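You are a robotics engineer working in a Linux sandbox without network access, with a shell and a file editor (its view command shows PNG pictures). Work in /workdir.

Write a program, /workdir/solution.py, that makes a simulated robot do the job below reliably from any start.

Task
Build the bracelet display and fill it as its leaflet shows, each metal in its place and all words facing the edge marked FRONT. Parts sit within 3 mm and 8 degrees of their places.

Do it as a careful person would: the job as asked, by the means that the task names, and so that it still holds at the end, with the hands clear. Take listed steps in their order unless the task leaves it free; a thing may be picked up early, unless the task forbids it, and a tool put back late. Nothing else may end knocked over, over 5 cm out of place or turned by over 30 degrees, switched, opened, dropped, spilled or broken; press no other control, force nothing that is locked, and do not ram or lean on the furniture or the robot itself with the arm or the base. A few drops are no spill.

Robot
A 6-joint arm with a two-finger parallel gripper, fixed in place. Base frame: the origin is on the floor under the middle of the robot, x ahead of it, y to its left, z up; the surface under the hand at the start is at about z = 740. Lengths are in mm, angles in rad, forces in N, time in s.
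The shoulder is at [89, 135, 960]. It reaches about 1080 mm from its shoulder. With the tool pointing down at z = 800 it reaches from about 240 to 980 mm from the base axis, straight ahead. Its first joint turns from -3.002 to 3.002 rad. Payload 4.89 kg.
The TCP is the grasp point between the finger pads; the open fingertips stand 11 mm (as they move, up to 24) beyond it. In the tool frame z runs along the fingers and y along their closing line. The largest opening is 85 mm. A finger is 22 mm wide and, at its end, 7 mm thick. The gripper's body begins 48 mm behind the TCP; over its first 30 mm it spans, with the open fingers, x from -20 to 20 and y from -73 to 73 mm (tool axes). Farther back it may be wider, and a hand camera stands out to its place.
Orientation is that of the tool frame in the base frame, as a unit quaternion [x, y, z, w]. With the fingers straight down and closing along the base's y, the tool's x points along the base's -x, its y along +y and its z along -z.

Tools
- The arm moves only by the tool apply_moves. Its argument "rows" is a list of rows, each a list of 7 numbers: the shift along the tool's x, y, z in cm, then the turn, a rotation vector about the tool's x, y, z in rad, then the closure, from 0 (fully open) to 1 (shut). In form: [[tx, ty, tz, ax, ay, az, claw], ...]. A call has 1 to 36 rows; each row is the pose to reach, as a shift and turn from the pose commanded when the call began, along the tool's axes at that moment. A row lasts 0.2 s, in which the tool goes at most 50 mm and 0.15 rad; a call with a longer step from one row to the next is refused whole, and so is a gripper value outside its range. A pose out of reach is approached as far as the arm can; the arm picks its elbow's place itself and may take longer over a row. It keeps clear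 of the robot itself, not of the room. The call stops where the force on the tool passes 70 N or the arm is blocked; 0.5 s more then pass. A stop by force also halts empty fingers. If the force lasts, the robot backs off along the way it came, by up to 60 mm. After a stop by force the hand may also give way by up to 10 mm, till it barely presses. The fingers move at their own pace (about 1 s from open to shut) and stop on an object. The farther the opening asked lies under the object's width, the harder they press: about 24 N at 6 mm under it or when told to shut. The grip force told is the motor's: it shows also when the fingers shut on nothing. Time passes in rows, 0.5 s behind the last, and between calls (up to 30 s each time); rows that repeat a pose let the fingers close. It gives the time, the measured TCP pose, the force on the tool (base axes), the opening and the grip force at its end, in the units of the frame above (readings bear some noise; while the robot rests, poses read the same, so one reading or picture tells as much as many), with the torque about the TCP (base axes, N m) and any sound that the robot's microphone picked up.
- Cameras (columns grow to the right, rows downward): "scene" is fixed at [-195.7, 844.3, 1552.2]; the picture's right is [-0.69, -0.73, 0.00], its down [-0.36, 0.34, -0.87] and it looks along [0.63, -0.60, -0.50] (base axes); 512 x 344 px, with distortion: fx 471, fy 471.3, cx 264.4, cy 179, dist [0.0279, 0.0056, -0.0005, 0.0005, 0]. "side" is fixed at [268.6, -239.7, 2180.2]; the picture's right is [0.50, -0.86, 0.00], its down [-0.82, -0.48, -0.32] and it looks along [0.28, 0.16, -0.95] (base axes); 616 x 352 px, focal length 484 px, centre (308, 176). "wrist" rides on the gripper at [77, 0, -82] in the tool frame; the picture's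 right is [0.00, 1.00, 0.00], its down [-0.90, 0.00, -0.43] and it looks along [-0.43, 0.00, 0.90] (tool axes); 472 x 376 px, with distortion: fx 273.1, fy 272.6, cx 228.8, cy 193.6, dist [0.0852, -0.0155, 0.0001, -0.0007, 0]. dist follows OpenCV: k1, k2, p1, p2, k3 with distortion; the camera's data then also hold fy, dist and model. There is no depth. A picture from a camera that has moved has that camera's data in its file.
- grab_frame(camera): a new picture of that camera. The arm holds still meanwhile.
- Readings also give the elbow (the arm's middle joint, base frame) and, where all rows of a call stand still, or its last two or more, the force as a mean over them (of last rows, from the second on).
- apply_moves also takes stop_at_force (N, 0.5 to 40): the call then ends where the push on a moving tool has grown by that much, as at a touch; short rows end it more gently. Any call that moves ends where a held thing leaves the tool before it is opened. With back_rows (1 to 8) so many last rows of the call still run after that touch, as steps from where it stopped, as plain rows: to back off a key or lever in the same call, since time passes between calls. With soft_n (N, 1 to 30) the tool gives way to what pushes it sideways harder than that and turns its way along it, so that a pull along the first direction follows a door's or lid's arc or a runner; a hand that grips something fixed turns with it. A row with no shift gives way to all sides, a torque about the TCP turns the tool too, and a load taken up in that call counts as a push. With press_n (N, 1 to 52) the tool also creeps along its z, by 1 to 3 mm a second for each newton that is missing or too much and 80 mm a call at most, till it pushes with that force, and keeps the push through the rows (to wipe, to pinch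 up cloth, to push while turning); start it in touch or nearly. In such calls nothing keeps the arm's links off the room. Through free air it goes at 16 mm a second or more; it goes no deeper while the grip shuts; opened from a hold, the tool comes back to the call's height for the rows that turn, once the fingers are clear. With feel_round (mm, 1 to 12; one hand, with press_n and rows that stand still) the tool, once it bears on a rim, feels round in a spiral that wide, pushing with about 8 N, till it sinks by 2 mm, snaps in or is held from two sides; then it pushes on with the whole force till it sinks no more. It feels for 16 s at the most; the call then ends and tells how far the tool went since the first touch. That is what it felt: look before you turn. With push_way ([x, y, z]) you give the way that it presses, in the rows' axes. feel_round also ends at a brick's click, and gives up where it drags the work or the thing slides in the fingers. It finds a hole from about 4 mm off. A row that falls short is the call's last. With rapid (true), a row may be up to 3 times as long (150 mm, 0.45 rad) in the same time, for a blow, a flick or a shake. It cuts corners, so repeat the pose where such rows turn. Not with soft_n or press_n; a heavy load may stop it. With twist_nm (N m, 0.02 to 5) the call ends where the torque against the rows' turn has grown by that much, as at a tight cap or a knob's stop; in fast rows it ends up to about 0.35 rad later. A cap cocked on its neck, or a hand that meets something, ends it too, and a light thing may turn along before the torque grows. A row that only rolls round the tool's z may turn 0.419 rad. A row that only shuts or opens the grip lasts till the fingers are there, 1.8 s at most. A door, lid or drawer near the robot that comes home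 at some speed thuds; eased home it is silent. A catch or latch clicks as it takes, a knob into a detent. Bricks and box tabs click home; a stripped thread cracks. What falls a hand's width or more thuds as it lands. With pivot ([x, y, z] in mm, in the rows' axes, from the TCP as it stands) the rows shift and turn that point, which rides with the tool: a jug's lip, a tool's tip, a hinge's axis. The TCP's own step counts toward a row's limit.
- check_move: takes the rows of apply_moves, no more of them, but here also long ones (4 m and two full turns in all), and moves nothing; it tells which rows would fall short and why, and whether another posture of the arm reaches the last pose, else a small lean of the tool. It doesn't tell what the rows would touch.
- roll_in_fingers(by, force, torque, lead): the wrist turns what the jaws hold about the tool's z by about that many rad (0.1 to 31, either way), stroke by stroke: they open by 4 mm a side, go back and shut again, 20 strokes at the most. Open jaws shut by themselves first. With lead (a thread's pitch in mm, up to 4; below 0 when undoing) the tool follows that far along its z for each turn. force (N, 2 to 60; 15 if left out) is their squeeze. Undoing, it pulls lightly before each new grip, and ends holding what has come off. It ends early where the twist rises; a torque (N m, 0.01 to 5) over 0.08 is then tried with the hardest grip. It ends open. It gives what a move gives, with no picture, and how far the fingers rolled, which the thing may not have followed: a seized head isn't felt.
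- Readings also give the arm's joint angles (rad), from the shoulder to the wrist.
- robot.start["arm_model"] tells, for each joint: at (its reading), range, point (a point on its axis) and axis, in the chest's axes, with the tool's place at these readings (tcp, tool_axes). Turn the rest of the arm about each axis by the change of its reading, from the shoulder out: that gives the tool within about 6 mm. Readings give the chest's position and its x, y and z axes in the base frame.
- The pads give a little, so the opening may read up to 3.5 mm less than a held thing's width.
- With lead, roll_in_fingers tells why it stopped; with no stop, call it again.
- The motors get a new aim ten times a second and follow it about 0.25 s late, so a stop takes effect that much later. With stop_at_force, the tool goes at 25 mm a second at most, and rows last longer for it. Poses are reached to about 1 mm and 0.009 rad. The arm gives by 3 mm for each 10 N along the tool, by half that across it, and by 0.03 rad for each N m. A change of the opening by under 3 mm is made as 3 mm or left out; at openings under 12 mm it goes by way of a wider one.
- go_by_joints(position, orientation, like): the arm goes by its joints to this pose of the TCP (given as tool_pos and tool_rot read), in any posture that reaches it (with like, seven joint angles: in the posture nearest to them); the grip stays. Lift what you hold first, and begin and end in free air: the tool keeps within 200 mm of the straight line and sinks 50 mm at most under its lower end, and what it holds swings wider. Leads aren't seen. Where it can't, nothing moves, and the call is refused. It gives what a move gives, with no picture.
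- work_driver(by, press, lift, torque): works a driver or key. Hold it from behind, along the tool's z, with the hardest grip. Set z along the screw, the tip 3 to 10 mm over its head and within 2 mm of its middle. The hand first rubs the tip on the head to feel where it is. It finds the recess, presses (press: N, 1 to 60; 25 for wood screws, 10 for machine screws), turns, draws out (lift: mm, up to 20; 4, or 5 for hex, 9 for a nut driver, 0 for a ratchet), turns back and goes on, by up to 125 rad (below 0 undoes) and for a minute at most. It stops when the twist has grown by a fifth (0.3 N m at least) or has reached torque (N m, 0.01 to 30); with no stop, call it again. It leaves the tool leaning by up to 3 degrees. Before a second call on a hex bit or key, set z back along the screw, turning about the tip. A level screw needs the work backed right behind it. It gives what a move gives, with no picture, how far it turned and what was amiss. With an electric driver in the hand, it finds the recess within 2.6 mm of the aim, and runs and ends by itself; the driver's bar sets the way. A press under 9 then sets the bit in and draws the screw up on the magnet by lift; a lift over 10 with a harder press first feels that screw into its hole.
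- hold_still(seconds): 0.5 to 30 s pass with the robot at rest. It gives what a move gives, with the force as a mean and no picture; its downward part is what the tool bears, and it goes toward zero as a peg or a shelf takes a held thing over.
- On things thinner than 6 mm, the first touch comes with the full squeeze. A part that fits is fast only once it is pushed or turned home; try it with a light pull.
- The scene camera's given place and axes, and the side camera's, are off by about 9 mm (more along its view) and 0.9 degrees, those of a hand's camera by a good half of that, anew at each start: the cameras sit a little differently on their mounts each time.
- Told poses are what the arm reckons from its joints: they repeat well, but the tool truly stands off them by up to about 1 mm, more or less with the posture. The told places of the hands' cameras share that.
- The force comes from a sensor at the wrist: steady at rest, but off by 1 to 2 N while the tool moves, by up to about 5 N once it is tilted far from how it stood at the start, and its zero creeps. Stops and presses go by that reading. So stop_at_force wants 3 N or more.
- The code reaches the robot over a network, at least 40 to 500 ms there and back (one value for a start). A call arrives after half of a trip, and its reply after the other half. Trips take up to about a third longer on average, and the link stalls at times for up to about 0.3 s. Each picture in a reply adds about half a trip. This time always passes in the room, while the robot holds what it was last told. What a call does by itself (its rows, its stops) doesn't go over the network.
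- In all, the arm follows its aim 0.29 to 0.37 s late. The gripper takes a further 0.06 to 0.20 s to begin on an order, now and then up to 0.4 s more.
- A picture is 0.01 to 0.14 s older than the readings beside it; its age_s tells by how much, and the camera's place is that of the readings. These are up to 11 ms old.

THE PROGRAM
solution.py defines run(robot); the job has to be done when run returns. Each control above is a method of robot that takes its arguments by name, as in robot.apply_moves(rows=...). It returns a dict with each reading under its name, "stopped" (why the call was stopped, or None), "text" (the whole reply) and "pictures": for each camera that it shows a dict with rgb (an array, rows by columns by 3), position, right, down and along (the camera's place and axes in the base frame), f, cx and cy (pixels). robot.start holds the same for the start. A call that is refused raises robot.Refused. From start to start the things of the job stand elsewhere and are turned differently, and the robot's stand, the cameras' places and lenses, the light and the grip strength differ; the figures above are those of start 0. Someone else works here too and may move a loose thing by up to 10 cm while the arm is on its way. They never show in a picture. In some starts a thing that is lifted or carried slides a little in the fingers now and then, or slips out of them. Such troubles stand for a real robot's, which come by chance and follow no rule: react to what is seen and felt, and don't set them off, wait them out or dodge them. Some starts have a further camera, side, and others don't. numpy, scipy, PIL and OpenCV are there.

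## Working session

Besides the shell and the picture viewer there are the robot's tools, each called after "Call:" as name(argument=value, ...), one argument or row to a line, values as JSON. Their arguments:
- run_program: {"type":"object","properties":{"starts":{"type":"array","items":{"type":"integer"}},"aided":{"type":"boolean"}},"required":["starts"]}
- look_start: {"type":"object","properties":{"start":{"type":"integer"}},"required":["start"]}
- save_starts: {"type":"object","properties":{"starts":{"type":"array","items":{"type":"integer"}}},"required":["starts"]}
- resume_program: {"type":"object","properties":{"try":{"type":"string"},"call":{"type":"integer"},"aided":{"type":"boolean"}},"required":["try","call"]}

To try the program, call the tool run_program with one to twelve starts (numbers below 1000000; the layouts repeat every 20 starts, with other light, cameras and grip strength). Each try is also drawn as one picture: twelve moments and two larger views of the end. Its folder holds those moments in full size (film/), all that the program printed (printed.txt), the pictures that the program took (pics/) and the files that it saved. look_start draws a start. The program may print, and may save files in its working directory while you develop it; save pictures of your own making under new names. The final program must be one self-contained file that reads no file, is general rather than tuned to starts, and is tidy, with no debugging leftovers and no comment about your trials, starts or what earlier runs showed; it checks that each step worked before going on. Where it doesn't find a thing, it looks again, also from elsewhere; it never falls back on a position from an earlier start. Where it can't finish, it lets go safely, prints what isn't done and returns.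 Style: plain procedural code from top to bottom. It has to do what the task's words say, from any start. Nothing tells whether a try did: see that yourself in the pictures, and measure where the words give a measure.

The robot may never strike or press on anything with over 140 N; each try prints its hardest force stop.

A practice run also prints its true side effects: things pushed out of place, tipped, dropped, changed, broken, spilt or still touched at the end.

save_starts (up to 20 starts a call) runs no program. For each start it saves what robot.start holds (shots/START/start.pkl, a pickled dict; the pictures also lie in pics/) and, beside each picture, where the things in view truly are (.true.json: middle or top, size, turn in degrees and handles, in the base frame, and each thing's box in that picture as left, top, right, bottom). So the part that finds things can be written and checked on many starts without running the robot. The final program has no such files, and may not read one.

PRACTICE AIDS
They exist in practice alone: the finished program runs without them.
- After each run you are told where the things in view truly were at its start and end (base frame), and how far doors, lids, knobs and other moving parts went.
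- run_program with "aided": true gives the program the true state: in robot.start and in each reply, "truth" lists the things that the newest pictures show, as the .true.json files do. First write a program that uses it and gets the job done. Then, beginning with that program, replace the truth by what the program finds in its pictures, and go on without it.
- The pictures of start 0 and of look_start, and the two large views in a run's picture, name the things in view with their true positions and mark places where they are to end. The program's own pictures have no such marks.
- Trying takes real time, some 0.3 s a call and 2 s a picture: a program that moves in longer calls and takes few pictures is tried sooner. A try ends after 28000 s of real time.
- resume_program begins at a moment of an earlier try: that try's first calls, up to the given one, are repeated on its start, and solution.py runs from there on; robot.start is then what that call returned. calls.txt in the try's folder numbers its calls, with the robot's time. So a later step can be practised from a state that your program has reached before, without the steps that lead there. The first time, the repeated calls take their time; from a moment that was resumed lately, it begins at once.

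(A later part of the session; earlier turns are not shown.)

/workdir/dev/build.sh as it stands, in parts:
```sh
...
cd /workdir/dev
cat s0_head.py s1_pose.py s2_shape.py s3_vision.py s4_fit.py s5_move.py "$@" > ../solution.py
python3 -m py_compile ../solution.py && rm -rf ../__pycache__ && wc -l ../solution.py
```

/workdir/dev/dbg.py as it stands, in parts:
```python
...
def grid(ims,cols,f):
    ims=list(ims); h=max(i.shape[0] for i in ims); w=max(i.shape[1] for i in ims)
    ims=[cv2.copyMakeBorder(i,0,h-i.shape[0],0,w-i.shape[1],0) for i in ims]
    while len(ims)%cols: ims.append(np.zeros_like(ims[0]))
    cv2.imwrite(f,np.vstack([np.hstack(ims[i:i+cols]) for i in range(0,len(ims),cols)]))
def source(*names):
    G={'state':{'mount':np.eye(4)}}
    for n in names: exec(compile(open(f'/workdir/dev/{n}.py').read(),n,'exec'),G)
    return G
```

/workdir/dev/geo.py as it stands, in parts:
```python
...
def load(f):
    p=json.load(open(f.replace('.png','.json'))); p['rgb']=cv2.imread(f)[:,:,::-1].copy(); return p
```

Call:
run_program(
  starts=[0,2,3,4,5,6,7,8,9,10],
  aided=true,
)

```text
start 0: the program ran to its end; ended at 40 s after 20 calls; force stops 0; side effects: none; picture: runs/007_start0/film.png
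truly, at the start (base frame, mm): display plinth middle [667.0, -17.0, 749.0], turned -169.0 degrees; stepped side middle [758.0, 305.0, 815.0], turned -8.0 degrees; cuff former middle [715.0, -235.0, 761.0], turned -90.0 degrees; aluminium wide cuff middle [573.0, -235.0, 755.0], turned -90.0 degrees; stepped side middle [799.0, 299.0, 815.0], turned -8.0 degrees; cuff former middle [715.0, -325.0, 761.0], turned -90.0 degrees; brass wide cuff middle [563.0, -359.0, 755.0], turned -123.0 degrees; cuff former middle [720.0, -432.0, 761.0], turned 9.0 degrees; cuff former middle [813.0, -447.0, 761.0], turned -25.0 degrees; display step middle [647.0, 319.0, 766.0], turned -98.0 degrees; cuff former middle [785.0, -235.0, 761.0], turned -90.0 degrees; copper wide cuff middle [643.0, -415.0, 755.0], turned -90.0 degrees; display step middle [567.0, 330.0, 766.0], turned -98.0 degrees; cuff former middle [785.0, -325.0, 761.0], turned -90.0 degrees; aluminium wide cuff middle [643.0, -235.0, 755.0], turned -90.0 degrees; brass wide cuff middle [643.0, -325.0, 755.0], turned -90.0 degrees
truly, at the end (base frame, mm): display plinth middle [667.0, -17.0, 749.0], turned -169.0 degrees; stepped side middle [758.0, 305.0, 815.0], turned -8.0 degrees; cuff former middle [715.0, -235.0, 761.0], turned -90.0 degrees; aluminium wide cuff middle [573.0, -235.0, 755.0], turned -90.0 degrees; stepped side middle [799.0, 299.0, 815.0], turned -8.0 degrees; cuff former middle [715.0, -325.0, 761.0], turned -90.0 degrees; brass wide cuff middle [563.0, -359.0, 755.0], turned -123.0 degrees; cuff former middle [720.0, -432.0, 761.0], turned 9.0 degrees; cuff former middle [813.0, -447.0, 761.0], turned -25.0 degrees; display step middle [647.0, 319.0, 766.0], turned -98.0 degrees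; cuff former middle [785.0, -235.0, 761.0], turned -90.0 degrees; copper wide cuff middle [643.0, -415.0, 755.0], turned -90.0 degrees; display step middle [567.0, 330.0, 766.0], turned -98.0 degrees; cuff former middle [785.0, -325.0, 761.0], turned -90.0 degrees; aluminium wide cuff middle [643.0, -235.0, 755.0], turned -90.0 degrees; brass wide cuff middle [643.0, -325.0, 755.0], turned -90.0 degrees
None
cpu 1

start 2: the program ran to its end; ended at 44 s after 20 calls; force stops 0; side effects: none; picture: runs/007_start2/film.png
truly, at the start (base frame, mm): display plinth middle [680.0, -121.0, 749.0], turned 82.0 degrees; stepped side middle [761.0, 217.0, 815.0], turned -2.0 degrees; cuff former middle [715.0, -335.0, 761.0], turned -90.0 degrees; aluminium wide cuff middle [470.0, -321.0, 747.0], turned -10.0 degrees; stepped side middle [803.0, 216.0, 815.0], turned -2.0 degrees; cuff former middle [715.0, -425.0, 761.0], turned -90.0 degrees; brass wide cuff middle [558.0, -512.0, 755.0], turned -44.0 degrees; cuff former middle [715.0, -515.0, 761.0], turned -90.0 degrees; cuff former middle [785.0, -515.0, 761.0], turned -90.0 degrees; display step middle [649.0, 220.0, 766.0], turned -92.0 degrees; cuff former middle [816.0, -339.0, 761.0], turned 91.0 degrees; copper wide cuff middle [643.0, -515.0, 755.0], turned -90.0 degrees; display step middle [569.0, 223.0, 766.0], turned -92.0 degrees; cuff former middle [818.0, -435.0, 761.0], turned 23.0 degrees; aluminium wide cuff middle [621.0, -323.0, 755.0], turned -80.0 degrees; brass wide cuff middle [643.0, -425.0, 755.0], turned -90.0 degrees
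truly, at the end (base frame, mm): display plinth middle [680.0, -121.0, 749.0], turned 82.0 degrees; stepped side middle [761.0, 217.0, 815.0], turned -2.0 degrees; cuff former middle [715.0, -335.0, 761.0], turned -90.0 degrees; aluminium wide cuff middle [470.0, -321.0, 747.0], turned -10.0 degrees; stepped side middle [803.0, 216.0, 815.0], turned -2.0 degrees; cuff former middle [715.0, -425.0, 761.0], turned -90.0 degrees; brass wide cuff middle [558.0, -512.0, 755.0], turned -44.0 degrees; cuff former middle [715.0, -515.0, 761.0], turned -90.0 degrees; cuff former middle [785.0, -515.0, 761.0], turned -90.0 degrees; display step middle [649.0, 220.0, 766.0], turned -92.0 degrees; cuff former middle [816.0, -339.0, 761.0], turned 91.0 degrees; copper wide cuff middle [643.0, -515.0, 755.0], turned -90.0 degrees; display step middle [569.0, 223.0, 766.0], turned -92.0 degrees; cuff former middle [818.0, -435.0, 761.0], turned 23.0 degrees; aluminium wide cuff middle [621.0, -323.0, 755.0], turned -80.0 degrees; brass wide cuff middle [643.0, -425.0, 755.0], turned -90.0 degrees
None
cpu 1

start 3: the program ran to its end; ended at 46 s after 20 calls; force stops 0; side effects: none; picture: runs/007_start3/film.png
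truly, at the start (base frame, mm): display plinth middle [538.0, 424.0, 749.0], turned 21.0 degrees; stepped side middle [396.0, 748.0, 815.0], turned 46.0 degrees; cuff former middle [743.0, 336.0, 761.0], turned -46.0 degrees; aluminium wide cuff middle [664.0, 189.0, 755.0], turned -179.0 degrees; stepped side middle [425.0, 778.0, 815.0], turned 46.0 degrees; cuff former middle [806.0, 271.0, 761.0], turned -46.0 degrees; brass wide cuff middle [648.0, 40.0, 747.0], turned -158.0 degrees; cuff former middle [868.0, 206.0, 761.0], turned -46.0 degrees; cuff former middle [928.0, 242.0, 761.0], turned 47.0 degrees; display step middle [318.0, 667.0, 766.0], turned -44.0 degrees; cuff former middle [794.0, 384.0, 761.0], turned -46.0 degrees; copper wide cuff middle [816.0, 156.0, 755.0], turned -46.0 degrees; display step middle [262.0, 610.0, 766.0], turned -44.0 degrees; cuff former middle [856.0, 319.0, 761.0], turned -46.0 degrees; aluminium wide cuff middle [691.0, 286.0, 755.0], turned -46.0 degrees; brass wide cuff middle [754.0, 221.0, 755.0], turned -46.0 degrees
truly, at the end (base frame, mm): display plinth middle [538.0, 424.0, 749.0], turned 21.0 degrees; stepped side middle [396.0, 748.0, 815.0], turned 46.0 degrees; cuff former middle [743.0, 336.0, 761.0], turned -46.0 degrees; aluminium wide cuff middle [664.0, 189.0, 755.0], turned -179.0 degrees; stepped side middle [425.0, 778.0, 815.0], turned 46.0 degrees; cuff former middle [806.0, 271.0, 761.0], turned -46.0 degrees; brass wide cuff middle [648.0, 40.0, 747.0], turned -158.0 degrees; cuff former middle [868.0, 206.0, 761.0], turned -46.0 degrees; cuff former middle [928.0, 242.0, 761.0], turned 47.0 degrees; display step middle [318.0, 667.0, 766.0], turned -44.0 degrees; cuff former middle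 [794.0, 384.0, 761.0], turned -46.0 degrees; copper wide cuff middle [816.0, 156.0, 755.0], turned -46.0 degrees; display step middle [262.0, 610.0, 766.0], turned -44.0 degrees; cuff former middle [856.0, 319.0, 761.0], turned -46.0 degrees; aluminium wide cuff middle [691.0, 286.0, 755.0], turned -46.0 degrees; brass wide cuff middle [754.0, 221.0, 755.0], turned -46.0 degrees
None
cpu 1

start 4: the program ran to its end; ended at 44 s after 20 calls; force stops 0; side effects: none; picture: runs/007_start4/film.png
truly, at the start (base frame, mm): display plinth middle [422.0, 489.0, 749.0], turned -43.0 degrees; stepped side middle [282.0, 796.0, 815.0], turned 48.0 degrees; cuff former middle [665.0, 353.0, 761.0], turned -75.0 degrees; aluminium wide cuff middle [433.0, 256.0, 747.0], turned 96.0 degrees; stepped side middle [310.0, 828.0, 815.0], turned 48.0 degrees; cuff former middle [752.0, 264.0, 761.0], turned 171.0 degrees; brass wide cuff middle [539.0, 142.0, 747.0], turned -74.0 degrees; cuff former middle [798.0, 198.0, 758.0], turned -50.0 degrees; cuff former middle [828.0, 314.0, 761.0], turned 76.0 degrees; display step middle [207.0, 713.0, 766.0], turned -42.0 degrees; cuff former middle [686.0, 424.0, 761.0], turned -45.0 degrees; copper wide cuff middle [713.0, 196.0, 755.0], turned -45.0 degrees; display step middle [154.0, 654.0, 766.0], turned -42.0 degrees; cuff former middle [750.0, 360.0, 761.0], turned -45.0 degrees; aluminium wide cuff middle [586.0, 324.0, 755.0], turned -45.0 degrees; brass wide cuff middle [620.0, 236.0, 755.0], turned -145.0 degrees
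truly, at the end (base frame, mm): display plinth middle [422.0, 489.0, 749.0], turned -43.0 degrees; stepped side middle [282.0, 796.0, 815.0], turned 48.0 degrees; cuff former middle [665.0, 353.0, 761.0], turned -75.0 degrees; aluminium wide cuff middle [433.0, 256.0, 747.0], turned 96.0 degrees; stepped side middle [310.0, 828.0, 815.0], turned 48.0 degrees; cuff former middle [752.0, 264.0, 761.0], turned 171.0 degrees; brass wide cuff middle [539.0, 142.0, 747.0], turned -74.0 degrees; cuff former middle [798.0, 198.0, 758.0], turned -50.0 degrees; cuff former middle [828.0, 314.0, 761.0], turned 76.0 degrees; display step middle [207.0, 713.0, 766.0], turned -42.0 degrees; cuff former middle [686.0, 424.0, 761.0], turned -45.0 degrees; copper wide cuff middle [713.0, 196.0, 755.0], turned -45.0 degrees; display step middle [154.0, 654.0, 766.0], turned -42.0 degrees; cuff former middle [750.0, 360.0, 761.0], turned -45.0 degrees; aluminium wide cuff middle [586.0, 324.0, 755.0], turned -45.0 degrees; brass wide cuff middle [620.0, 236.0, 755.0], turned -145.0 degrees
None
cpu 1

start 5: the program ran to its end; ended at 41 s after 20 calls; force stops 0; side effects: none; picture: runs/007_start5/film.png
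truly, at the start (base frame, mm): display plinth middle [481.0, 475.0, 749.0], turned -43.0 degrees; stepped side middle [372.0, 776.0, 815.0], turned 45.0 degrees; cuff former middle [692.0, 400.0, 761.0], turned -168.0 degrees; aluminium wide cuff middle [575.0, 242.0, 753.0], turned -118.0 degrees; stepped side middle [402.0, 806.0, 815.0], turned 45.0 degrees; cuff former middle [771.0, 311.0, 761.0], turned -45.0 degrees; brass wide cuff middle [634.0, 172.0, 752.0], turned 74.0 degrees; cuff former middle [843.0, 236.0, 761.0], turned -39.0 degrees; cuff former middle [884.0, 297.0, 761.0], turned -45.0 degrees; display step middle [294.0, 696.0, 766.0], turned -45.0 degrees; cuff former middle [760.0, 447.0, 761.0], turned 27.0 degrees; copper wide cuff middle [783.0, 196.0, 755.0], turned -45.0 degrees; display step middle [237.0, 640.0, 766.0], turned -45.0 degrees; cuff former middle [820.0, 360.0, 761.0], turned -45.0 degrees; aluminium wide cuff middle [656.0, 324.0, 755.0], turned -45.0 degrees; brass wide cuff middle [720.0, 260.0, 755.0], turned -45.0 degrees
truly, at the end (base frame, mm): display plinth middle [481.0, 475.0, 749.0], turned -43.0 degrees; stepped side middle [372.0, 776.0, 815.0], turned 45.0 degrees; cuff former middle [692.0, 400.0, 761.0], turned -168.0 degrees; aluminium wide cuff middle [575.0, 242.0, 753.0], turned -118.0 degrees; stepped side middle [402.0, 806.0, 815.0], turned 45.0 degrees; cuff former middle [771.0, 311.0, 761.0], turned -45.0 degrees; brass wide cuff middle [634.0, 172.0, 752.0], turned 74.0 degrees; cuff former middle [843.0, 236.0, 761.0], turned -39.0 degrees; cuff former middle [884.0, 297.0, 761.0], turned -45.0 degrees; display step middle [294.0, 696.0, 766.0], turned -45.0 degrees; cuff former middle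 [760.0, 447.0, 761.0], turned 27.0 degrees; copper wide cuff middle [783.0, 196.0, 755.0], turned -45.0 degrees; display step middle [237.0, 640.0, 766.0], turned -45.0 degrees; cuff former middle [820.0, 360.0, 761.0], turned -45.0 degrees; aluminium wide cuff middle [656.0, 324.0, 755.0], turned -45.0 degrees; brass wide cuff middle [720.0, 260.0, 755.0], turned -45.0 degrees
None
cpu 1

start 6: the program ran to its end; ended at 42 s after 20 calls; force stops 0; side effects: none; picture: runs/007_start6/film.png
truly, at the start (base frame, mm): display plinth middle [664.0, -102.0, 749.0], turned 8.0 degrees; stepped side middle [759.0, 190.0, 815.0], turned -5.0 degrees; cuff former middle [715.0, -335.0, 761.0], turned -90.0 degrees; aluminium wide cuff middle [450.0, -318.0, 747.0], turned 34.0 degrees; stepped side middle [801.0, 186.0, 815.0], turned -5.0 degrees; cuff former middle [715.0, -425.0, 761.0], turned -90.0 degrees; brass wide cuff middle [572.0, -391.0, 755.0], turned 24.0 degrees; cuff former middle [715.0, -515.0, 761.0], turned -90.0 degrees; cuff former middle [785.0, -515.0, 761.0], turned -90.0 degrees; display step middle [647.0, 198.0, 766.0], turned -95.0 degrees; cuff former middle [798.0, -350.0, 761.0], turned 103.0 degrees; copper wide cuff middle [594.0, -530.0, 755.0], turned -80.0 degrees; display step middle [567.0, 205.0, 766.0], turned -95.0 degrees; cuff former middle [785.0, -425.0, 761.0], turned -90.0 degrees; aluminium wide cuff middle [642.0, -319.0, 755.0], turned 172.0 degrees; brass wide cuff middle [643.0, -425.0, 755.0], turned -90.0 degrees
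truly, at the end (base frame, mm): display plinth middle [664.0, -102.0, 749.0], turned 8.0 degrees; stepped side middle [759.0, 190.0, 815.0], turned -5.0 degrees; cuff former middle [715.0, -335.0, 761.0], turned -90.0 degrees; aluminium wide cuff middle [450.0, -318.0, 747.0], turned 34.0 degrees; stepped side middle [801.0, 186.0, 815.0], turned -5.0 degrees; cuff former middle [715.0, -425.0, 761.0], turned -90.0 degrees; brass wide cuff middle [572.0, -391.0, 755.0], turned 24.0 degrees; cuff former middle [715.0, -515.0, 761.0], turned -90.0 degrees; cuff former middle [785.0, -515.0, 761.0], turned -90.0 degrees; display step middle [647.0, 198.0, 766.0], turned -95.0 degrees; cuff former middle [798.0, -350.0, 761.0], turned 103.0 degrees; copper wide cuff middle [594.0, -530.0, 755.0], turned -80.0 degrees; display step middle [567.0, 205.0, 766.0], turned -95.0 degrees; cuff former middle [785.0, -425.0, 761.0], turned -90.0 degrees; aluminium wide cuff middle [642.0, -319.0, 755.0], turned 172.0 degrees; brass wide cuff middle [643.0, -425.0, 755.0], turned -90.0 degrees
None
cpu 1

start 7: the program ran to its end; ended at 42 s after 20 calls; force stops 0; side effects: none; picture: runs/007_start7/film.png
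truly, at the start (base frame, mm): display plinth middle [441.0, 469.0, 749.0], turned -44.0 degrees; stepped side middle [282.0, 790.0, 815.0], turned 44.0 degrees; cuff former middle [636.0, 375.0, 761.0], turned -45.0 degrees; aluminium wide cuff middle [464.0, 177.0, 747.0], turned 15.0 degrees; stepped side middle [312.0, 819.0, 815.0], turned 44.0 degrees; cuff former middle [700.0, 311.0, 761.0], turned -45.0 degrees; brass wide cuff middle [391.0, 256.0, 747.0], turned 22.0 degrees; cuff former middle [810.0, 213.0, 758.0], turned 93.0 degrees; cuff former middle [859.0, 315.0, 759.0], turned 86.0 degrees; display step middle [202.0, 712.0, 766.0], turned -46.0 degrees; cuff former middle [662.0, 483.0, 758.0], turned -79.0 degrees; copper wide cuff middle [713.0, 197.0, 755.0], turned -45.0 degrees; display step middle [144.0, 656.0, 766.0], turned -46.0 degrees; cuff former middle [783.0, 356.0, 761.0], turned -59.0 degrees; aluminium wide cuff middle [541.0, 280.0, 755.0], turned 176.0 degrees; brass wide cuff middle [649.0, 260.0, 755.0], turned -45.0 degrees
truly, at the end (base frame, mm): display plinth middle [441.0, 469.0, 749.0], turned -44.0 degrees; stepped side middle [282.0, 790.0, 815.0], turned 44.0 degrees; cuff former middle [636.0, 375.0, 761.0], turned -45.0 degrees; aluminium wide cuff middle [464.0, 177.0, 747.0], turned 15.0 degrees; stepped side middle [312.0, 819.0, 815.0], turned 44.0 degrees; cuff former middle [700.0, 311.0, 761.0], turned -45.0 degrees; brass wide cuff middle [391.0, 256.0, 747.0], turned 22.0 degrees; cuff former middle [810.0, 213.0, 758.0], turned 93.0 degrees; cuff former middle [859.0, 315.0, 759.0], turned 86.0 degrees; display step middle [202.0, 712.0, 766.0], turned -46.0 degrees; cuff former middle [662.0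, 483.0, 758.0], turned -79.0 degrees; copper wide cuff middle [713.0, 197.0, 755.0], turned -45.0 degrees; display step middle [144.0, 656.0, 766.0], turned -46.0 degrees; cuff former middle [783.0, 356.0, 761.0], turned -59.0 degrees; aluminium wide cuff middle [541.0, 280.0, 755.0], turned 176.0 degrees; brass wide cuff middle [649.0, 260.0, 755.0], turned -45.0 degrees
None
cpu 1

start 8: the program ran to its end; ended at 52 s after 20 calls; force stops 0; side effects: none; picture: runs/007_start8/film.png
truly, at the start (base frame, mm): display plinth middle [488.0, 460.0, 749.0], turned -45.0 degrees; stepped side middle [345.0, 727.0, 815.0], turned 43.0 degrees; cuff former middle [638.0, 344.0, 761.0], turned 171.0 degrees; aluminium wide cuff middle [568.0, 69.0, 747.0], turned -5.0 degrees; stepped side middle [376.0, 756.0, 815.0], turned 43.0 degrees; cuff former middle [734.0, 272.0, 761.0], turned -46.0 degrees; brass wide cuff middle [466.0, 175.0, 747.0], turned -158.0 degrees; cuff former middle [797.0, 208.0, 761.0], turned -46.0 degrees; cuff former middle [901.0, 230.0, 759.0], turned -176.0 degrees; display step middle [263.0, 651.0, 766.0], turned -47.0 degrees; cuff former middle [721.0, 385.0, 761.0], turned -46.0 degrees; copper wide cuff middle [772.0, 139.0, 755.0], turned -72.0 degrees; display step middle [204.0, 597.0, 766.0], turned -47.0 degrees; cuff former middle [818.0, 287.0, 761.0], turned -135.0 degrees; aluminium wide cuff middle [592.0, 249.0, 755.0], turned 10.0 degrees; brass wide cuff middle [642.0, 197.0, 755.0], turned -136.0 degrees
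truly, at the end (base frame, mm): display plinth middle [488.0, 460.0, 749.0], turned -45.0 degrees; stepped side middle [345.0, 727.0, 815.0], turned 43.0 degrees; cuff former middle [638.0, 344.0, 761.0], turned 171.0 degrees; aluminium wide cuff middle [568.0, 69.0, 747.0], turned -5.0 degrees; stepped side middle [376.0, 756.0, 815.0], turned 43.0 degrees; cuff former middle [734.0, 272.0, 761.0], turned -46.0 degrees; brass wide cuff middle [466.0, 175.0, 747.0], turned -158.0 degrees; cuff former middle [797.0, 208.0, 761.0], turned -46.0 degrees; cuff former middle [901.0, 230.0, 759.0], turned -176.0 degrees; display step middle [263.0, 651.0, 766.0], turned -47.0 degrees; cuff former middle [721.0, 385.0, 761.0], turned -46.0 degrees; copper wide cuff middle [772.0, 139.0, 755.0], turned -72.0 degrees; display step middle [204.0, 597.0, 766.0], turned -47.0 degrees; cuff former middle [818.0, 287.0, 761.0], turned -135.0 degrees; aluminium wide cuff middle [592.0, 249.0, 755.0], turned 10.0 degrees; brass wide cuff middle [642.0, 197.0, 755.0], turned -136.0 degrees
None
cpu 1

start 9: the program ran to its end; ended at 42 s after 20 calls; force stops 0; side effects: none; picture: runs/007_start9/film.png
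truly, at the start (base frame, mm): display plinth middle [522.0, 498.0, 749.0], turned -52.0 degrees; stepped side middle [354.0, 796.0, 815.0], turned 53.0 degrees; cuff former middle [707.0, 375.0, 761.0], turned -45.0 degrees; aluminium wide cuff middle [583.0, 145.0, 747.0], turned -103.0 degrees; stepped side middle [380.0, 829.0, 815.0], turned 53.0 degrees; cuff former middle [771.0, 311.0, 761.0], turned -45.0 degrees; brass wide cuff middle [670.0, 211.0, 755.0], turned -45.0 degrees; cuff former middle [849.0, 232.0, 761.0], turned -112.0 degrees; cuff former middle [943.0, 305.0, 758.0], turned 132.0 degrees; display step middle [286.0, 707.0, 766.0], turned -37.0 degrees; cuff former middle [757.0, 424.0, 761.0], turned -45.0 degrees; copper wide cuff middle [783.0, 196.0, 755.0], turned -45.0 degrees; display step middle [238.0, 643.0, 766.0], turned -37.0 degrees; cuff former middle [855.0, 354.0, 761.0], turned -105.0 degrees; aluminium wide cuff middle [656.0, 324.0, 755.0], turned -45.0 degrees; brass wide cuff middle [720.0, 260.0, 755.0], turned -45.0 degrees
truly, at the end (base frame, mm): display plinth middle [522.0, 498.0, 749.0], turned -52.0 degrees; stepped side middle [354.0, 796.0, 815.0], turned 53.0 degrees; cuff former middle [707.0, 375.0, 761.0], turned -45.0 degrees; stepped side middle [380.0, 829.0, 815.0], turned 53.0 degrees; cuff former middle [771.0, 311.0, 761.0], turned -45.0 degrees; brass wide cuff middle [670.0, 211.0, 755.0], turned -45.0 degrees; cuff former middle [849.0, 232.0, 761.0], turned -112.0 degrees; cuff former middle [943.0, 305.0, 758.0], turned 132.0 degrees; display step middle [286.0, 707.0, 766.0], turned -37.0 degrees; cuff former middle [757.0, 424.0, 761.0], turned -45.0 degrees; copper wide cuff middle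 [783.0, 196.0, 755.0], turned -45.0 degrees; display step middle [238.0, 643.0, 766.0], turned -37.0 degrees; cuff former middle [855.0, 354.0, 761.0], turned -105.0 degrees; aluminium wide cuff middle [656.0, 324.0, 755.0], turned -45.0 degrees; brass wide cuff middle [720.0, 260.0, 755.0], turned -45.0 degrees; copper wide cuff middle [487.0, 286.0, 747.0], turned -105.0 degrees
None
cpu 1

start 10: the program ran to its end; ended at 43 s after 20 calls; force stops 0; side effects: none; picture: runs/007_start10/film.png
truly, at the start (base frame, mm): display plinth middle [470.0, 433.0, 749.0], turned -42.0 degrees; stepped side middle [316.0, 765.0, 815.0], turned 54.0 degrees; cuff former middle [672.0, 339.0, 761.0], turned -45.0 degrees; aluminium wide cuff middle [529.0, 132.0, 747.0], turned -101.0 degrees; stepped side middle [341.0, 799.0, 815.0], turned 54.0 degrees; cuff former middle [718.0, 277.0, 761.0], turned -56.0 degrees; brass wide cuff middle [611.0, 28.0, 747.0], turned 148.0 degrees; cuff former middle [829.0, 181.0, 761.0], turned -25.0 degrees; cuff former middle [893.0, 264.0, 761.0], turned 19.0 degrees; display step middle [250.0, 674.0, 766.0], turned -36.0 degrees; cuff former middle [758.0, 390.0, 761.0], turned 121.0 degrees; copper wide cuff middle [748.0, 161.0, 755.0], turned -45.0 degrees; display step middle [203.0, 610.0, 766.0], turned -36.0 degrees; cuff former middle [818.0, 305.0, 761.0], turned -48.0 degrees; aluminium wide cuff middle [591.0, 261.0, 755.0], turned 173.0 degrees; brass wide cuff middle [684.0, 225.0, 755.0], turned -45.0 degrees
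truly, at the end (base frame, mm): display plinth middle [470.0, 433.0, 749.0], turned -42.0 degrees; stepped side middle [316.0, 765.0, 815.0], turned 54.0 degrees; cuff former middle [672.0, 339.0, 761.0], turned -45.0 degrees; aluminium wide cuff middle [529.0, 132.0, 747.0], turned -101.0 degrees; stepped side middle [341.0, 799.0, 815.0], turned 54.0 degrees; cuff former middle [718.0, 277.0, 761.0], turned -56.0 degrees; brass wide cuff middle [611.0, 28.0, 747.0], turned 148.0 degrees; cuff former middle [829.0, 181.0, 761.0], turned -25.0 degrees; cuff former middle [893.0, 264.0, 761.0], turned 19.0 degrees; display step middle [250.0, 674.0, 766.0], turned -36.0 degrees; cuff former middle [758.0, 390.0, 761.0], turned 121.0 degrees; copper wide cuff middle [748.0, 161.0, 755.0], turned -45.0 degrees; display step middle [203.0, 610.0, 766.0], turned -36.0 degrees; cuff former middle [818.0, 305.0, 761.0], turned -48.0 degrees; aluminium wide cuff middle [591.0, 261.0, 755.0], turned 173.0 degrees; brass wide cuff middle [684.0, 225.0, 755.0], turned -45.0 degrees
None
cpu 1
```

Call:
run_program(
  starts=[11,12,13,14,15,16,17,18,19],
  aided=true,
)

```text
start 11: the program ran to its end; ended at 41 s after 20 calls; force stops 0; side effects: none; picture: runs/008_start11/film.png
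truly, at the start (base frame, mm): display plinth middle [575.0, 361.0, 749.0], turned 43.0 degrees; stepped side middle [406.0, 675.0, 815.0], turned 45.0 degrees; cuff former middle [721.0, 294.0, 761.0], turned -11.0 degrees; aluminium wide cuff middle [638.0, 34.0, 747.0], turned 25.0 degrees; stepped side middle [436.0, 705.0, 815.0], turned 45.0 degrees; cuff former middle [806.0, 205.0, 761.0], turned -45.0 degrees; brass wide cuff middle [706.0, 104.0, 755.0], turned -45.0 degrees; cuff former middle [870.0, 141.0, 761.0], turned -45.0 degrees; cuff former middle [928.0, 220.0, 761.0], turned -112.0 degrees; display step middle [327.0, 596.0, 766.0], turned -45.0 degrees; cuff former middle [795.0, 346.0, 761.0], turned 137.0 degrees; copper wide cuff middle [847.0, 66.0, 755.0], turned -114.0 degrees; display step middle [270.0, 539.0, 766.0], turned -45.0 degrees; cuff former middle [871.0, 274.0, 761.0], turned -75.0 degrees; aluminium wide cuff middle [639.0, 210.0, 755.0], turned 121.0 degrees; brass wide cuff middle [738.0, 151.0, 755.0], turned 135.0 degrees
truly, at the end (base frame, mm): display plinth middle [575.0, 361.0, 749.0], turned 43.0 degrees; stepped side middle [406.0, 675.0, 815.0], turned 45.0 degrees; cuff former middle [721.0, 294.0, 761.0], turned -11.0 degrees; aluminium wide cuff middle [638.0, 34.0, 747.0], turned 25.0 degrees; stepped side middle [436.0, 705.0, 815.0], turned 45.0 degrees; cuff former middle [806.0, 205.0, 761.0], turned -45.0 degrees; brass wide cuff middle [706.0, 104.0, 755.0], turned -45.0 degrees; cuff former middle [870.0, 141.0, 761.0], turned -45.0 degrees; cuff former middle [928.0, 220.0, 761.0], turned -112.0 degrees; display step middle [327.0, 596.0, 766.0], turned -45.0 degrees; cuff former middle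 [795.0, 346.0, 761.0], turned 137.0 degrees; copper wide cuff middle [847.0, 66.0, 755.0], turned -114.0 degrees; display step middle [270.0, 539.0, 766.0], turned -45.0 degrees; cuff former middle [871.0, 274.0, 761.0], turned -75.0 degrees; aluminium wide cuff middle [639.0, 210.0, 755.0], turned 121.0 degrees; brass wide cuff middle [738.0, 151.0, 755.0], turned 135.0 degrees
None
cpu 1

start 12: the program ran to its end; ended at 44 s after 20 calls; force stops 0; side effects: none; picture: runs/008_start12/film.png
truly, at the start (base frame, mm): display plinth middle [522.0, 420.0, 749.0], turned -35.0 degrees; stepped side middle [338.0, 734.0, 815.0], turned 54.0 degrees; cuff former middle [707.0, 304.0, 761.0], turned -45.0 degrees; aluminium wide cuff middle [607.0, 203.0, 755.0], turned -45.0 degrees; stepped side middle [362.0, 768.0, 815.0], turned 54.0 degrees; cuff former middle [771.0, 240.0, 761.0], turned -45.0 degrees; brass wide cuff middle [490.0, 190.0, 747.0], turned 72.0 degrees; cuff former middle [747.0, 13.0, 759.0], turned -151.0 degrees; cuff former middle [915.0, 255.0, 759.0], turned 9.0 degrees; display step middle [273.0, 643.0, 766.0], turned -36.0 degrees; cuff former middle [757.0, 353.0, 761.0], turned -45.0 degrees; copper wide cuff middle [783.0, 126.0, 755.0], turned -45.0 degrees; display step middle [226.0, 578.0, 766.0], turned -36.0 degrees; cuff former middle [882.0, 145.0, 759.0], turned -12.0 degrees; aluminium wide cuff middle [656.0, 253.0, 755.0], turned -45.0 degrees; brass wide cuff middle [720.0, 189.0, 755.0], turned -45.0 degrees
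truly, at the end (base frame, mm): display plinth middle [522.0, 420.0, 749.0], turned -35.0 degrees; stepped side middle [338.0, 734.0, 815.0], turned 54.0 degrees; cuff former middle [707.0, 304.0, 761.0], turned -45.0 degrees; aluminium wide cuff middle [607.0, 203.0, 755.0], turned -45.0 degrees; stepped side middle [362.0, 768.0, 815.0], turned 54.0 degrees; cuff former middle [771.0, 240.0, 761.0], turned -45.0 degrees; brass wide cuff middle [490.0, 190.0, 747.0], turned 72.0 degrees; cuff former middle [747.0, 13.0, 759.0], turned -151.0 degrees; cuff former middle [915.0, 255.0, 759.0], turned 9.0 degrees; display step middle [273.0, 643.0, 766.0], turned -36.0 degrees; cuff former middle [757.0, 353.0, 761.0], turned -45.0 degrees; copper wide cuff middle [783.0, 126.0, 755.0], turned -45.0 degrees; display step middle [226.0, 578.0, 766.0], turned -36.0 degrees; cuff former middle [882.0, 145.0, 759.0], turned -12.0 degrees; aluminium wide cuff middle [656.0, 253.0, 755.0], turned -45.0 degrees; brass wide cuff middle [720.0, 189.0, 755.0], turned -45.0 degrees
None
cpu 1

start 13: the program ran to its end; ended at 47 s after 20 calls; force stops 0; side effects: none; picture: runs/008_start13/film.png
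truly, at the start (base frame, mm): display plinth middle [556.0, 460.0, 749.0], turned -39.0 degrees; stepped side middle [408.0, 741.0, 815.0], turned 45.0 degrees; cuff former middle [723.0, 356.0, 761.0], turned -118.0 degrees; aluminium wide cuff middle [571.0, 120.0, 747.0], turned 160.0 degrees; stepped side middle [437.0, 770.0, 815.0], turned 45.0 degrees; cuff former middle [779.0, 298.0, 761.0], turned 97.0 degrees; brass wide cuff middle [706.0, 175.0, 755.0], turned -45.0 degrees; cuff former middle [870.0, 212.0, 761.0], turned -45.0 degrees; cuff former middle [960.0, 222.0, 758.0], turned -173.0 degrees; display step middle [329.0, 661.0, 766.0], turned -45.0 degrees; cuff former middle [792.0, 389.0, 761.0], turned -45.0 degrees; copper wide cuff middle [819.0, 161.0, 755.0], turned -45.0 degrees; display step middle [272.0, 605.0, 766.0], turned -45.0 degrees; cuff former middle [856.0, 325.0, 761.0], turned -45.0 degrees; aluminium wide cuff middle [666.0, 240.0, 755.0], turned 66.0 degrees; brass wide cuff middle [755.0, 225.0, 755.0], turned -45.0 degrees
truly, at the end (base frame, mm): display plinth middle [556.0, 460.0, 749.0], turned -39.0 degrees; stepped side middle [408.0, 741.0, 815.0], turned 45.0 degrees; cuff former middle [723.0, 356.0, 761.0], turned -118.0 degrees; aluminium wide cuff middle [571.0, 120.0, 747.0], turned 160.0 degrees; stepped side middle [437.0, 770.0, 815.0], turned 45.0 degrees; cuff former middle [779.0, 298.0, 761.0], turned 97.0 degrees; brass wide cuff middle [706.0, 175.0, 755.0], turned -45.0 degrees; cuff former middle [870.0, 212.0, 761.0], turned -45.0 degrees; cuff former middle [960.0, 222.0, 758.0], turned -173.0 degrees; display step middle [329.0, 661.0, 766.0], turned -45.0 degrees; cuff former middle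 [792.0, 389.0, 761.0], turned -45.0 degrees; copper wide cuff middle [819.0, 161.0, 755.0], turned -45.0 degrees; display step middle [272.0, 605.0, 766.0], turned -45.0 degrees; cuff former middle [856.0, 325.0, 761.0], turned -45.0 degrees; aluminium wide cuff middle [666.0, 240.0, 755.0], turned 66.0 degrees; brass wide cuff middle [755.0, 225.0, 755.0], turned -45.0 degrees
None
cpu 1

start 14: the program ran to its end; ended at 48 s after 20 calls; force stops 0; side effects: none; picture: runs/008_start14/film.png
truly, at the start (base frame, mm): display plinth middle [488.0, 460.0, 749.0], turned -45.0 degrees; stepped side middle [344.0, 732.0, 815.0], turned 46.0 degrees; cuff former middle [672.0, 339.0, 761.0], turned -45.0 degrees; aluminium wide cuff middle [534.0, 247.0, 754.0], turned 16.0 degrees; stepped side middle [373.0, 763.0, 815.0], turned 46.0 degrees; cuff former middle [735.0, 276.0, 761.0], turned -45.0 degrees; brass wide cuff middle [513.0, 117.0, 747.0], turned 94.0 degrees; cuff former middle [799.0, 212.0, 761.0], turned -45.0 degrees; cuff former middle [872.0, 279.0, 761.0], turned 67.0 degrees; display step middle [267.0, 651.0, 766.0], turned -44.0 degrees; cuff former middle [710.0, 406.0, 761.0], turned -150.0 degrees; copper wide cuff middle [748.0, 161.0, 755.0], turned -45.0 degrees; display step middle [212.0, 593.0, 766.0], turned -44.0 degrees; cuff former middle [785.0, 325.0, 761.0], turned -45.0 degrees; aluminium wide cuff middle [590.0, 316.0, 755.0], turned -146.0 degrees; brass wide cuff middle [684.0, 225.0, 755.0], turned -45.0 degrees
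truly, at the end (base frame, mm): display plinth middle [488.0, 460.0, 749.0], turned -45.0 degrees; stepped side middle [344.0, 732.0, 815.0], turned 46.0 degrees; cuff former middle [672.0, 339.0, 761.0], turned -45.0 degrees; aluminium wide cuff middle [534.0, 247.0, 754.0], turned 16.0 degrees; stepped side middle [373.0, 763.0, 815.0], turned 46.0 degrees; cuff former middle [735.0, 276.0, 761.0], turned -45.0 degrees; brass wide cuff middle [513.0, 117.0, 747.0], turned 94.0 degrees; cuff former middle [799.0, 212.0, 761.0], turned -45.0 degrees; cuff former middle [872.0, 279.0, 761.0], turned 67.0 degrees; display step middle [267.0, 651.0, 766.0], turned -44.0 degrees; cuff former middle [710.0, 406.0, 761.0], turned -150.0 degrees; copper wide cuff middle [748.0, 161.0, 755.0], turned -45.0 degrees; display step middle [212.0, 593.0, 766.0], turned -44.0 degrees; cuff former middle [785.0, 325.0, 761.0], turned -45.0 degrees; aluminium wide cuff middle [590.0, 316.0, 755.0], turned -146.0 degrees; brass wide cuff middle [684.0, 225.0, 755.0], turned -45.0 degrees
None
cpu 1

start 15: the program ran to its end; ended at 46 s after 20 calls; force stops 0; side effects: none; picture: runs/008_start15/film.png
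truly, at the start (base frame, mm): display plinth middle [661.0, -20.0, 749.0], turned -94.0 degrees; stepped side middle [765.0, 289.0, 815.0], turned 3.0 degrees; cuff former middle [721.0, -211.0, 761.0], turned -27.0 degrees; aluminium wide cuff middle [460.0, -399.0, 747.0], turned 149.0 degrees; stepped side middle [807.0, 291.0, 815.0], turned 3.0 degrees; cuff former middle [707.0, -291.0, 761.0], turned -81.0 degrees; brass wide cuff middle [573.0, -325.0, 755.0], turned -90.0 degrees; cuff former middle [715.0, -415.0, 761.0], turned -90.0 degrees; cuff former middle [804.0, -407.0, 761.0], turned 147.0 degrees; display step middle [653.0, 282.0, 766.0], turned -87.0 degrees; cuff former middle [809.0, -199.0, 761.0], turned -75.0 degrees; copper wide cuff middle [623.0, -432.0, 755.0], turned -170.0 degrees; display step middle [573.0, 278.0, 766.0], turned -87.0 degrees; cuff former middle [778.0, -302.0, 761.0], turned -171.0 degrees; aluminium wide cuff middle [582.0, -212.0, 755.0], turned 144.0 degrees; brass wide cuff middle [643.0, -325.0, 755.0], turned -90.0 degrees
truly, at the end (base frame, mm): display plinth middle [661.0, -20.0, 749.0], turned -94.0 degrees; stepped side middle [765.0, 289.0, 815.0], turned 3.0 degrees; cuff former middle [721.0, -211.0, 761.0], turned -27.0 degrees; aluminium wide cuff middle [460.0, -399.0, 747.0], turned 149.0 degrees; stepped side middle [807.0, 291.0, 815.0], turned 3.0 degrees; cuff former middle [707.0, -291.0, 761.0], turned -81.0 degrees; brass wide cuff middle [573.0, -325.0, 755.0], turned -90.0 degrees; cuff former middle [715.0, -415.0, 761.0], turned -90.0 degrees; cuff former middle [804.0, -407.0, 761.0], turned 147.0 degrees; display step middle [653.0, 282.0, 766.0], turned -87.0 degrees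; cuff former middle [809.0, -199.0, 761.0], turned -75.0 degrees; copper wide cuff middle [623.0, -432.0, 755.0], turned -170.0 degrees; display step middle [573.0, 278.0, 766.0], turned -87.0 degrees; cuff former middle [778.0, -302.0, 761.0], turned -171.0 degrees; aluminium wide cuff middle [582.0, -212.0, 755.0], turned 144.0 degrees; brass wide cuff middle [643.0, -325.0, 755.0], turned -90.0 degrees
None
cpu 1

start 16: the program ran to its end; ended at 49 s after 20 calls; force stops 0; side effects: none; picture: runs/008_start16/film.png
truly, at the start (base frame, mm): display plinth middle [520.0, 416.0, 749.0], turned -130.0 degrees; stepped side middle [389.0, 688.0, 815.0], turned 48.0 degrees; cuff former middle [723.0, 296.0, 761.0], turned -45.0 degrees; aluminium wide cuff middle [547.0, 184.0, 752.0], turned -155.0 degrees; stepped side middle [417.0, 719.0, 815.0], turned 48.0 degrees; cuff former middle [771.0, 240.0, 761.0], turned -45.0 degrees; brass wide cuff middle [670.0, 140.0, 755.0], turned -45.0 degrees; cuff former middle [834.0, 177.0, 761.0], turned -45.0 degrees; cuff former middle [922.0, 231.0, 761.0], turned -80.0 degrees; display step middle [314.0, 605.0, 766.0], turned -42.0 degrees; cuff former middle [740.0, 377.0, 761.0], turned -34.0 degrees; copper wide cuff middle [783.0, 126.0, 755.0], turned -45.0 degrees; display step middle [261.0, 545.0, 766.0], turned -42.0 degrees; cuff former middle [829.0, 346.0, 759.0], turned 66.0 degrees; aluminium wide cuff middle [656.0, 253.0, 755.0], turned -45.0 degrees; brass wide cuff middle [720.0, 189.0, 755.0], turned -45.0 degrees
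truly, at the end (base frame, mm): display plinth middle [520.0, 416.0, 749.0], turned -130.0 degrees; stepped side middle [389.0, 688.0, 815.0], turned 48.0 degrees; cuff former middle [723.0, 296.0, 761.0], turned -45.0 degrees; aluminium wide cuff middle [547.0, 184.0, 752.0], turned -155.0 degrees; stepped side middle [417.0, 719.0, 815.0], turned 48.0 degrees; cuff former middle [771.0, 240.0, 761.0], turned -45.0 degrees; brass wide cuff middle [670.0, 140.0, 755.0], turned -45.0 degrees; cuff former middle [834.0, 177.0, 761.0], turned -45.0 degrees; cuff former middle [922.0, 231.0, 761.0], turned -80.0 degrees; display step middle [314.0, 605.0, 766.0], turned -42.0 degrees; cuff former middle [740.0, 377.0, 761.0], turned -34.0 degrees; copper wide cuff middle [783.0, 126.0, 755.0], turned -45.0 degrees; display step middle [261.0, 545.0, 766.0], turned -42.0 degrees; cuff former middle [829.0, 346.0, 759.0], turned 66.0 degrees; aluminium wide cuff middle [656.0, 253.0, 755.0], turned -45.0 degrees; brass wide cuff middle [720.0, 189.0, 755.0], turned -45.0 degrees
None
cpu 1

start 17: the program ran to its end; ended at 48 s after 20 calls; force stops 0; side effects: none; picture: runs/008_start17/film.png
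truly, at the start (base frame, mm): display plinth middle [537.0, 334.0, 749.0], turned -138.0 degrees; stepped side middle [435.0, 643.0, 815.0], turned 55.0 degrees; cuff former middle [742.0, 269.0, 761.0], turned -45.0 degrees; aluminium wide cuff middle [559.0, 72.0, 747.0], turned -24.0 degrees; stepped side middle [459.0, 677.0, 815.0], turned 55.0 degrees; cuff former middle [806.0, 205.0, 761.0], turned -45.0 degrees; brass wide cuff middle [621.0, 185.0, 755.0], turned 37.0 degrees; cuff former middle [907.0, 98.0, 758.0], turned -3.0 degrees; cuff former middle [951.0, 169.0, 761.0], turned -113.0 degrees; display step middle [371.0, 551.0, 766.0], turned -35.0 degrees; cuff former middle [778.0, 339.0, 761.0], turned 112.0 degrees; copper wide cuff middle [810.0, 50.0, 755.0], turned 76.0 degrees; display step middle [325.0, 485.0, 766.0], turned -35.0 degrees; cuff former middle [856.0, 255.0, 761.0], turned -45.0 degrees; aluminium wide cuff middle [692.0, 218.0, 755.0], turned -45.0 degrees; brass wide cuff middle [755.0, 154.0, 755.0], turned -45.0 degrees
truly, at the end (base frame, mm): display plinth middle [537.0, 334.0, 749.0], turned -138.0 degrees; stepped side middle [435.0, 643.0, 815.0], turned 55.0 degrees; cuff former middle [742.0, 269.0, 761.0], turned -45.0 degrees; aluminium wide cuff middle [559.0, 72.0, 747.0], turned -24.0 degrees; stepped side middle [459.0, 677.0, 815.0], turned 55.0 degrees; cuff former middle [806.0, 205.0, 761.0], turned -45.0 degrees; brass wide cuff middle [621.0, 185.0, 755.0], turned 37.0 degrees; cuff former middle [907.0, 98.0, 758.0], turned -3.0 degrees; cuff former middle [951.0, 169.0, 761.0], turned -113.0 degrees; display step middle [371.0, 551.0, 766.0], turned -35.0 degrees; cuff former middle [778.0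, 339.0, 761.0], turned 112.0 degrees; copper wide cuff middle [810.0, 50.0, 755.0], turned 76.0 degrees; display step middle [325.0, 485.0, 766.0], turned -35.0 degrees; cuff former middle [856.0, 255.0, 761.0], turned -45.0 degrees; aluminium wide cuff middle [692.0, 218.0, 755.0], turned -45.0 degrees; brass wide cuff middle [755.0, 154.0, 755.0], turned -45.0 degrees
None
cpu 1

start 18: the program ran to its end; ended at 47 s after 20 calls; force stops 0; side effects: none; picture: runs/008_start18/film.png
truly, at the start (base frame, mm): display plinth middle [512.0, -488.0, 749.0], turned 122.0 degrees; stepped side middle [803.0, -346.0, 815.0], turned -51.0 degrees; cuff former middle [410.0, -672.0, 761.0], turned -135.0 degrees; aluminium wide cuff middle [304.0, -553.0, 755.0], turned 27.0 degrees; stepped side middle [829.0, -379.0, 815.0], turned -51.0 degrees; cuff former middle [346.0, -735.0, 761.0], turned -135.0 degrees; brass wide cuff middle [162.0, -574.0, 747.0], turned -87.0 degrees; cuff former middle [283.0, -799.0, 761.0], turned -135.0 degrees; cuff former middle [332.0, -849.0, 761.0], turned -135.0 degrees; display step middle [732.0, -259.0, 766.0], turned -141.0 degrees; cuff former middle [460.0, -721.0, 761.0], turned -135.0 degrees; copper wide cuff middle [164.0, -708.0, 755.0], turned -82.0 degrees; display step middle [681.0, -197.0, 766.0], turned -141.0 degrees; cuff former middle [399.0, -809.0, 761.0], turned -102.0 degrees; aluminium wide cuff middle [359.0, -621.0, 755.0], turned -135.0 degrees; brass wide cuff middle [296.0, -684.0, 755.0], turned -135.0 degrees
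truly, at the end (base frame, mm): display plinth middle [512.0, -488.0, 749.0], turned 122.0 degrees; stepped side middle [803.0, -346.0, 815.0], turned -51.0 degrees; cuff former middle [410.0, -672.0, 761.0], turned -135.0 degrees; aluminium wide cuff middle [304.0, -553.0, 755.0], turned 27.0 degrees; stepped side middle [829.0, -379.0, 815.0], turned -51.0 degrees; cuff former middle [346.0, -735.0, 761.0], turned -135.0 degrees; brass wide cuff middle [162.0, -574.0, 747.0], turned -87.0 degrees; cuff former middle [283.0, -799.0, 761.0], turned -135.0 degrees; cuff former middle [332.0, -849.0, 761.0], turned -135.0 degrees; display step middle [732.0, -259.0, 766.0], turned -141.0 degrees; cuff former middle [460.0, -721.0, 761.0], turned -135.0 degrees; copper wide cuff middle [164.0, -708.0, 755.0], turned -82.0 degrees; display step middle [681.0, -197.0, 766.0], turned -141.0 degrees; cuff former middle [399.0, -809.0, 761.0], turned -102.0 degrees; aluminium wide cuff middle [359.0, -621.0, 755.0], turned -135.0 degrees; brass wide cuff middle [296.0, -684.0, 755.0], turned -135.0 degrees
None
cpu 1

start 19: the program ran to its end; ended at 49 s after 20 calls; force stops 0; side effects: none; picture: runs/008_start19/film.png
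truly, at the start (base frame, mm): display plinth middle [392.0, 523.0, 749.0], turned -39.0 degrees; stepped side middle [263.0, 820.0, 815.0], turned 46.0 degrees; cuff former middle [592.0, 431.0, 761.0], turned -10.0 degrees; aluminium wide cuff middle [373.0, 278.0, 747.0], turned -109.0 degrees; stepped side middle [293.0, 850.0, 815.0], turned 46.0 degrees; cuff former middle [665.0, 346.0, 761.0], turned -45.0 degrees; brass wide cuff middle [535.0, 106.0, 747.0], turned -16.0 degrees; cuff former middle [728.0, 283.0, 761.0], turned -45.0 degrees; cuff former middle [804.0, 305.0, 761.0], turned 170.0 degrees; display step middle [186.0, 739.0, 766.0], turned -44.0 degrees; cuff former middle [632.0, 516.0, 759.0], turned 45.0 degrees; copper wide cuff middle [644.0, 165.0, 755.0], turned 54.0 degrees; display step middle [130.0, 681.0, 766.0], turned -44.0 degrees; cuff former middle [714.0, 396.0, 761.0], turned -45.0 degrees; aluminium wide cuff middle [550.0, 359.0, 755.0], turned -45.0 degrees; brass wide cuff middle [614.0, 295.0, 755.0], turned -45.0 degrees
truly, at the end (base frame, mm): display plinth middle [392.0, 523.0, 749.0], turned -39.0 degrees; stepped side middle [263.0, 820.0, 815.0], turned 46.0 degrees; cuff former middle [592.0, 431.0, 761.0], turned -10.0 degrees; aluminium wide cuff middle [373.0, 278.0, 747.0], turned -109.0 degrees; stepped side middle [293.0, 850.0, 815.0], turned 46.0 degrees; cuff former middle [665.0, 346.0, 761.0], turned -45.0 degrees; brass wide cuff middle [535.0, 106.0, 747.0], turned -16.0 degrees; cuff former middle [728.0, 283.0, 761.0], turned -45.0 degrees; cuff former middle [804.0, 305.0, 761.0], turned 170.0 degrees; display step middle [186.0, 739.0, 766.0], turned -44.0 degrees; cuff former middle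 [632.0, 516.0, 759.0], turned 45.0 degrees; copper wide cuff middle [644.0, 165.0, 755.0], turned 54.0 degrees; display step middle [130.0, 681.0, 766.0], turned -44.0 degrees; cuff former middle [714.0, 396.0, 761.0], turned -45.0 degrees; aluminium wide cuff middle [550.0, 359.0, 755.0], turned -45.0 degrees; brass wide cuff middle [614.0, 295.0, 755.0], turned -45.0 degrees
None
cpu 1
```

```bash
cd /workdir/dev; cat >> dbg.py <<'EOF'
def views_of(G,run):
    L=pickle.load(open(f'{run}/log.pkl','rb'))
    for e in L: e['image']=cv2.GaussianBlur(np.asarray(e['rgb'],np.float32),(0,0),0.6)
    return L
def survey_run(s): return sorted(glob.glob(f'/workdir/runs/00[678]_start{s}'))[0]
def truth_of(s):
    return json.load(open(f'/workdir/shots/{s}/pics/000_scene.true.json'))['things']
EOF
cat > t_leaf.py <<'EOF'
from dbg import *
G=source('s0_head','s1_pose','s2_shape','s3_vision','s4_fit'); globals().update({k:v for k,v in G.items() if not k.startswith('__')})
ims=[]
for s in range(20):
    v=views_of(G,survey_run(s))[-1]; im=v['rgb'][::-1,::-1,::-1][115:215,40:432].copy(); cv2.putText(im,str(s),(2,14),0,.5,(0,0,255)); ims.append(im)
grid(ims,4,'../pics/a.png')
EOF
python3 t_leaf.py
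```

```text
(no output)
```

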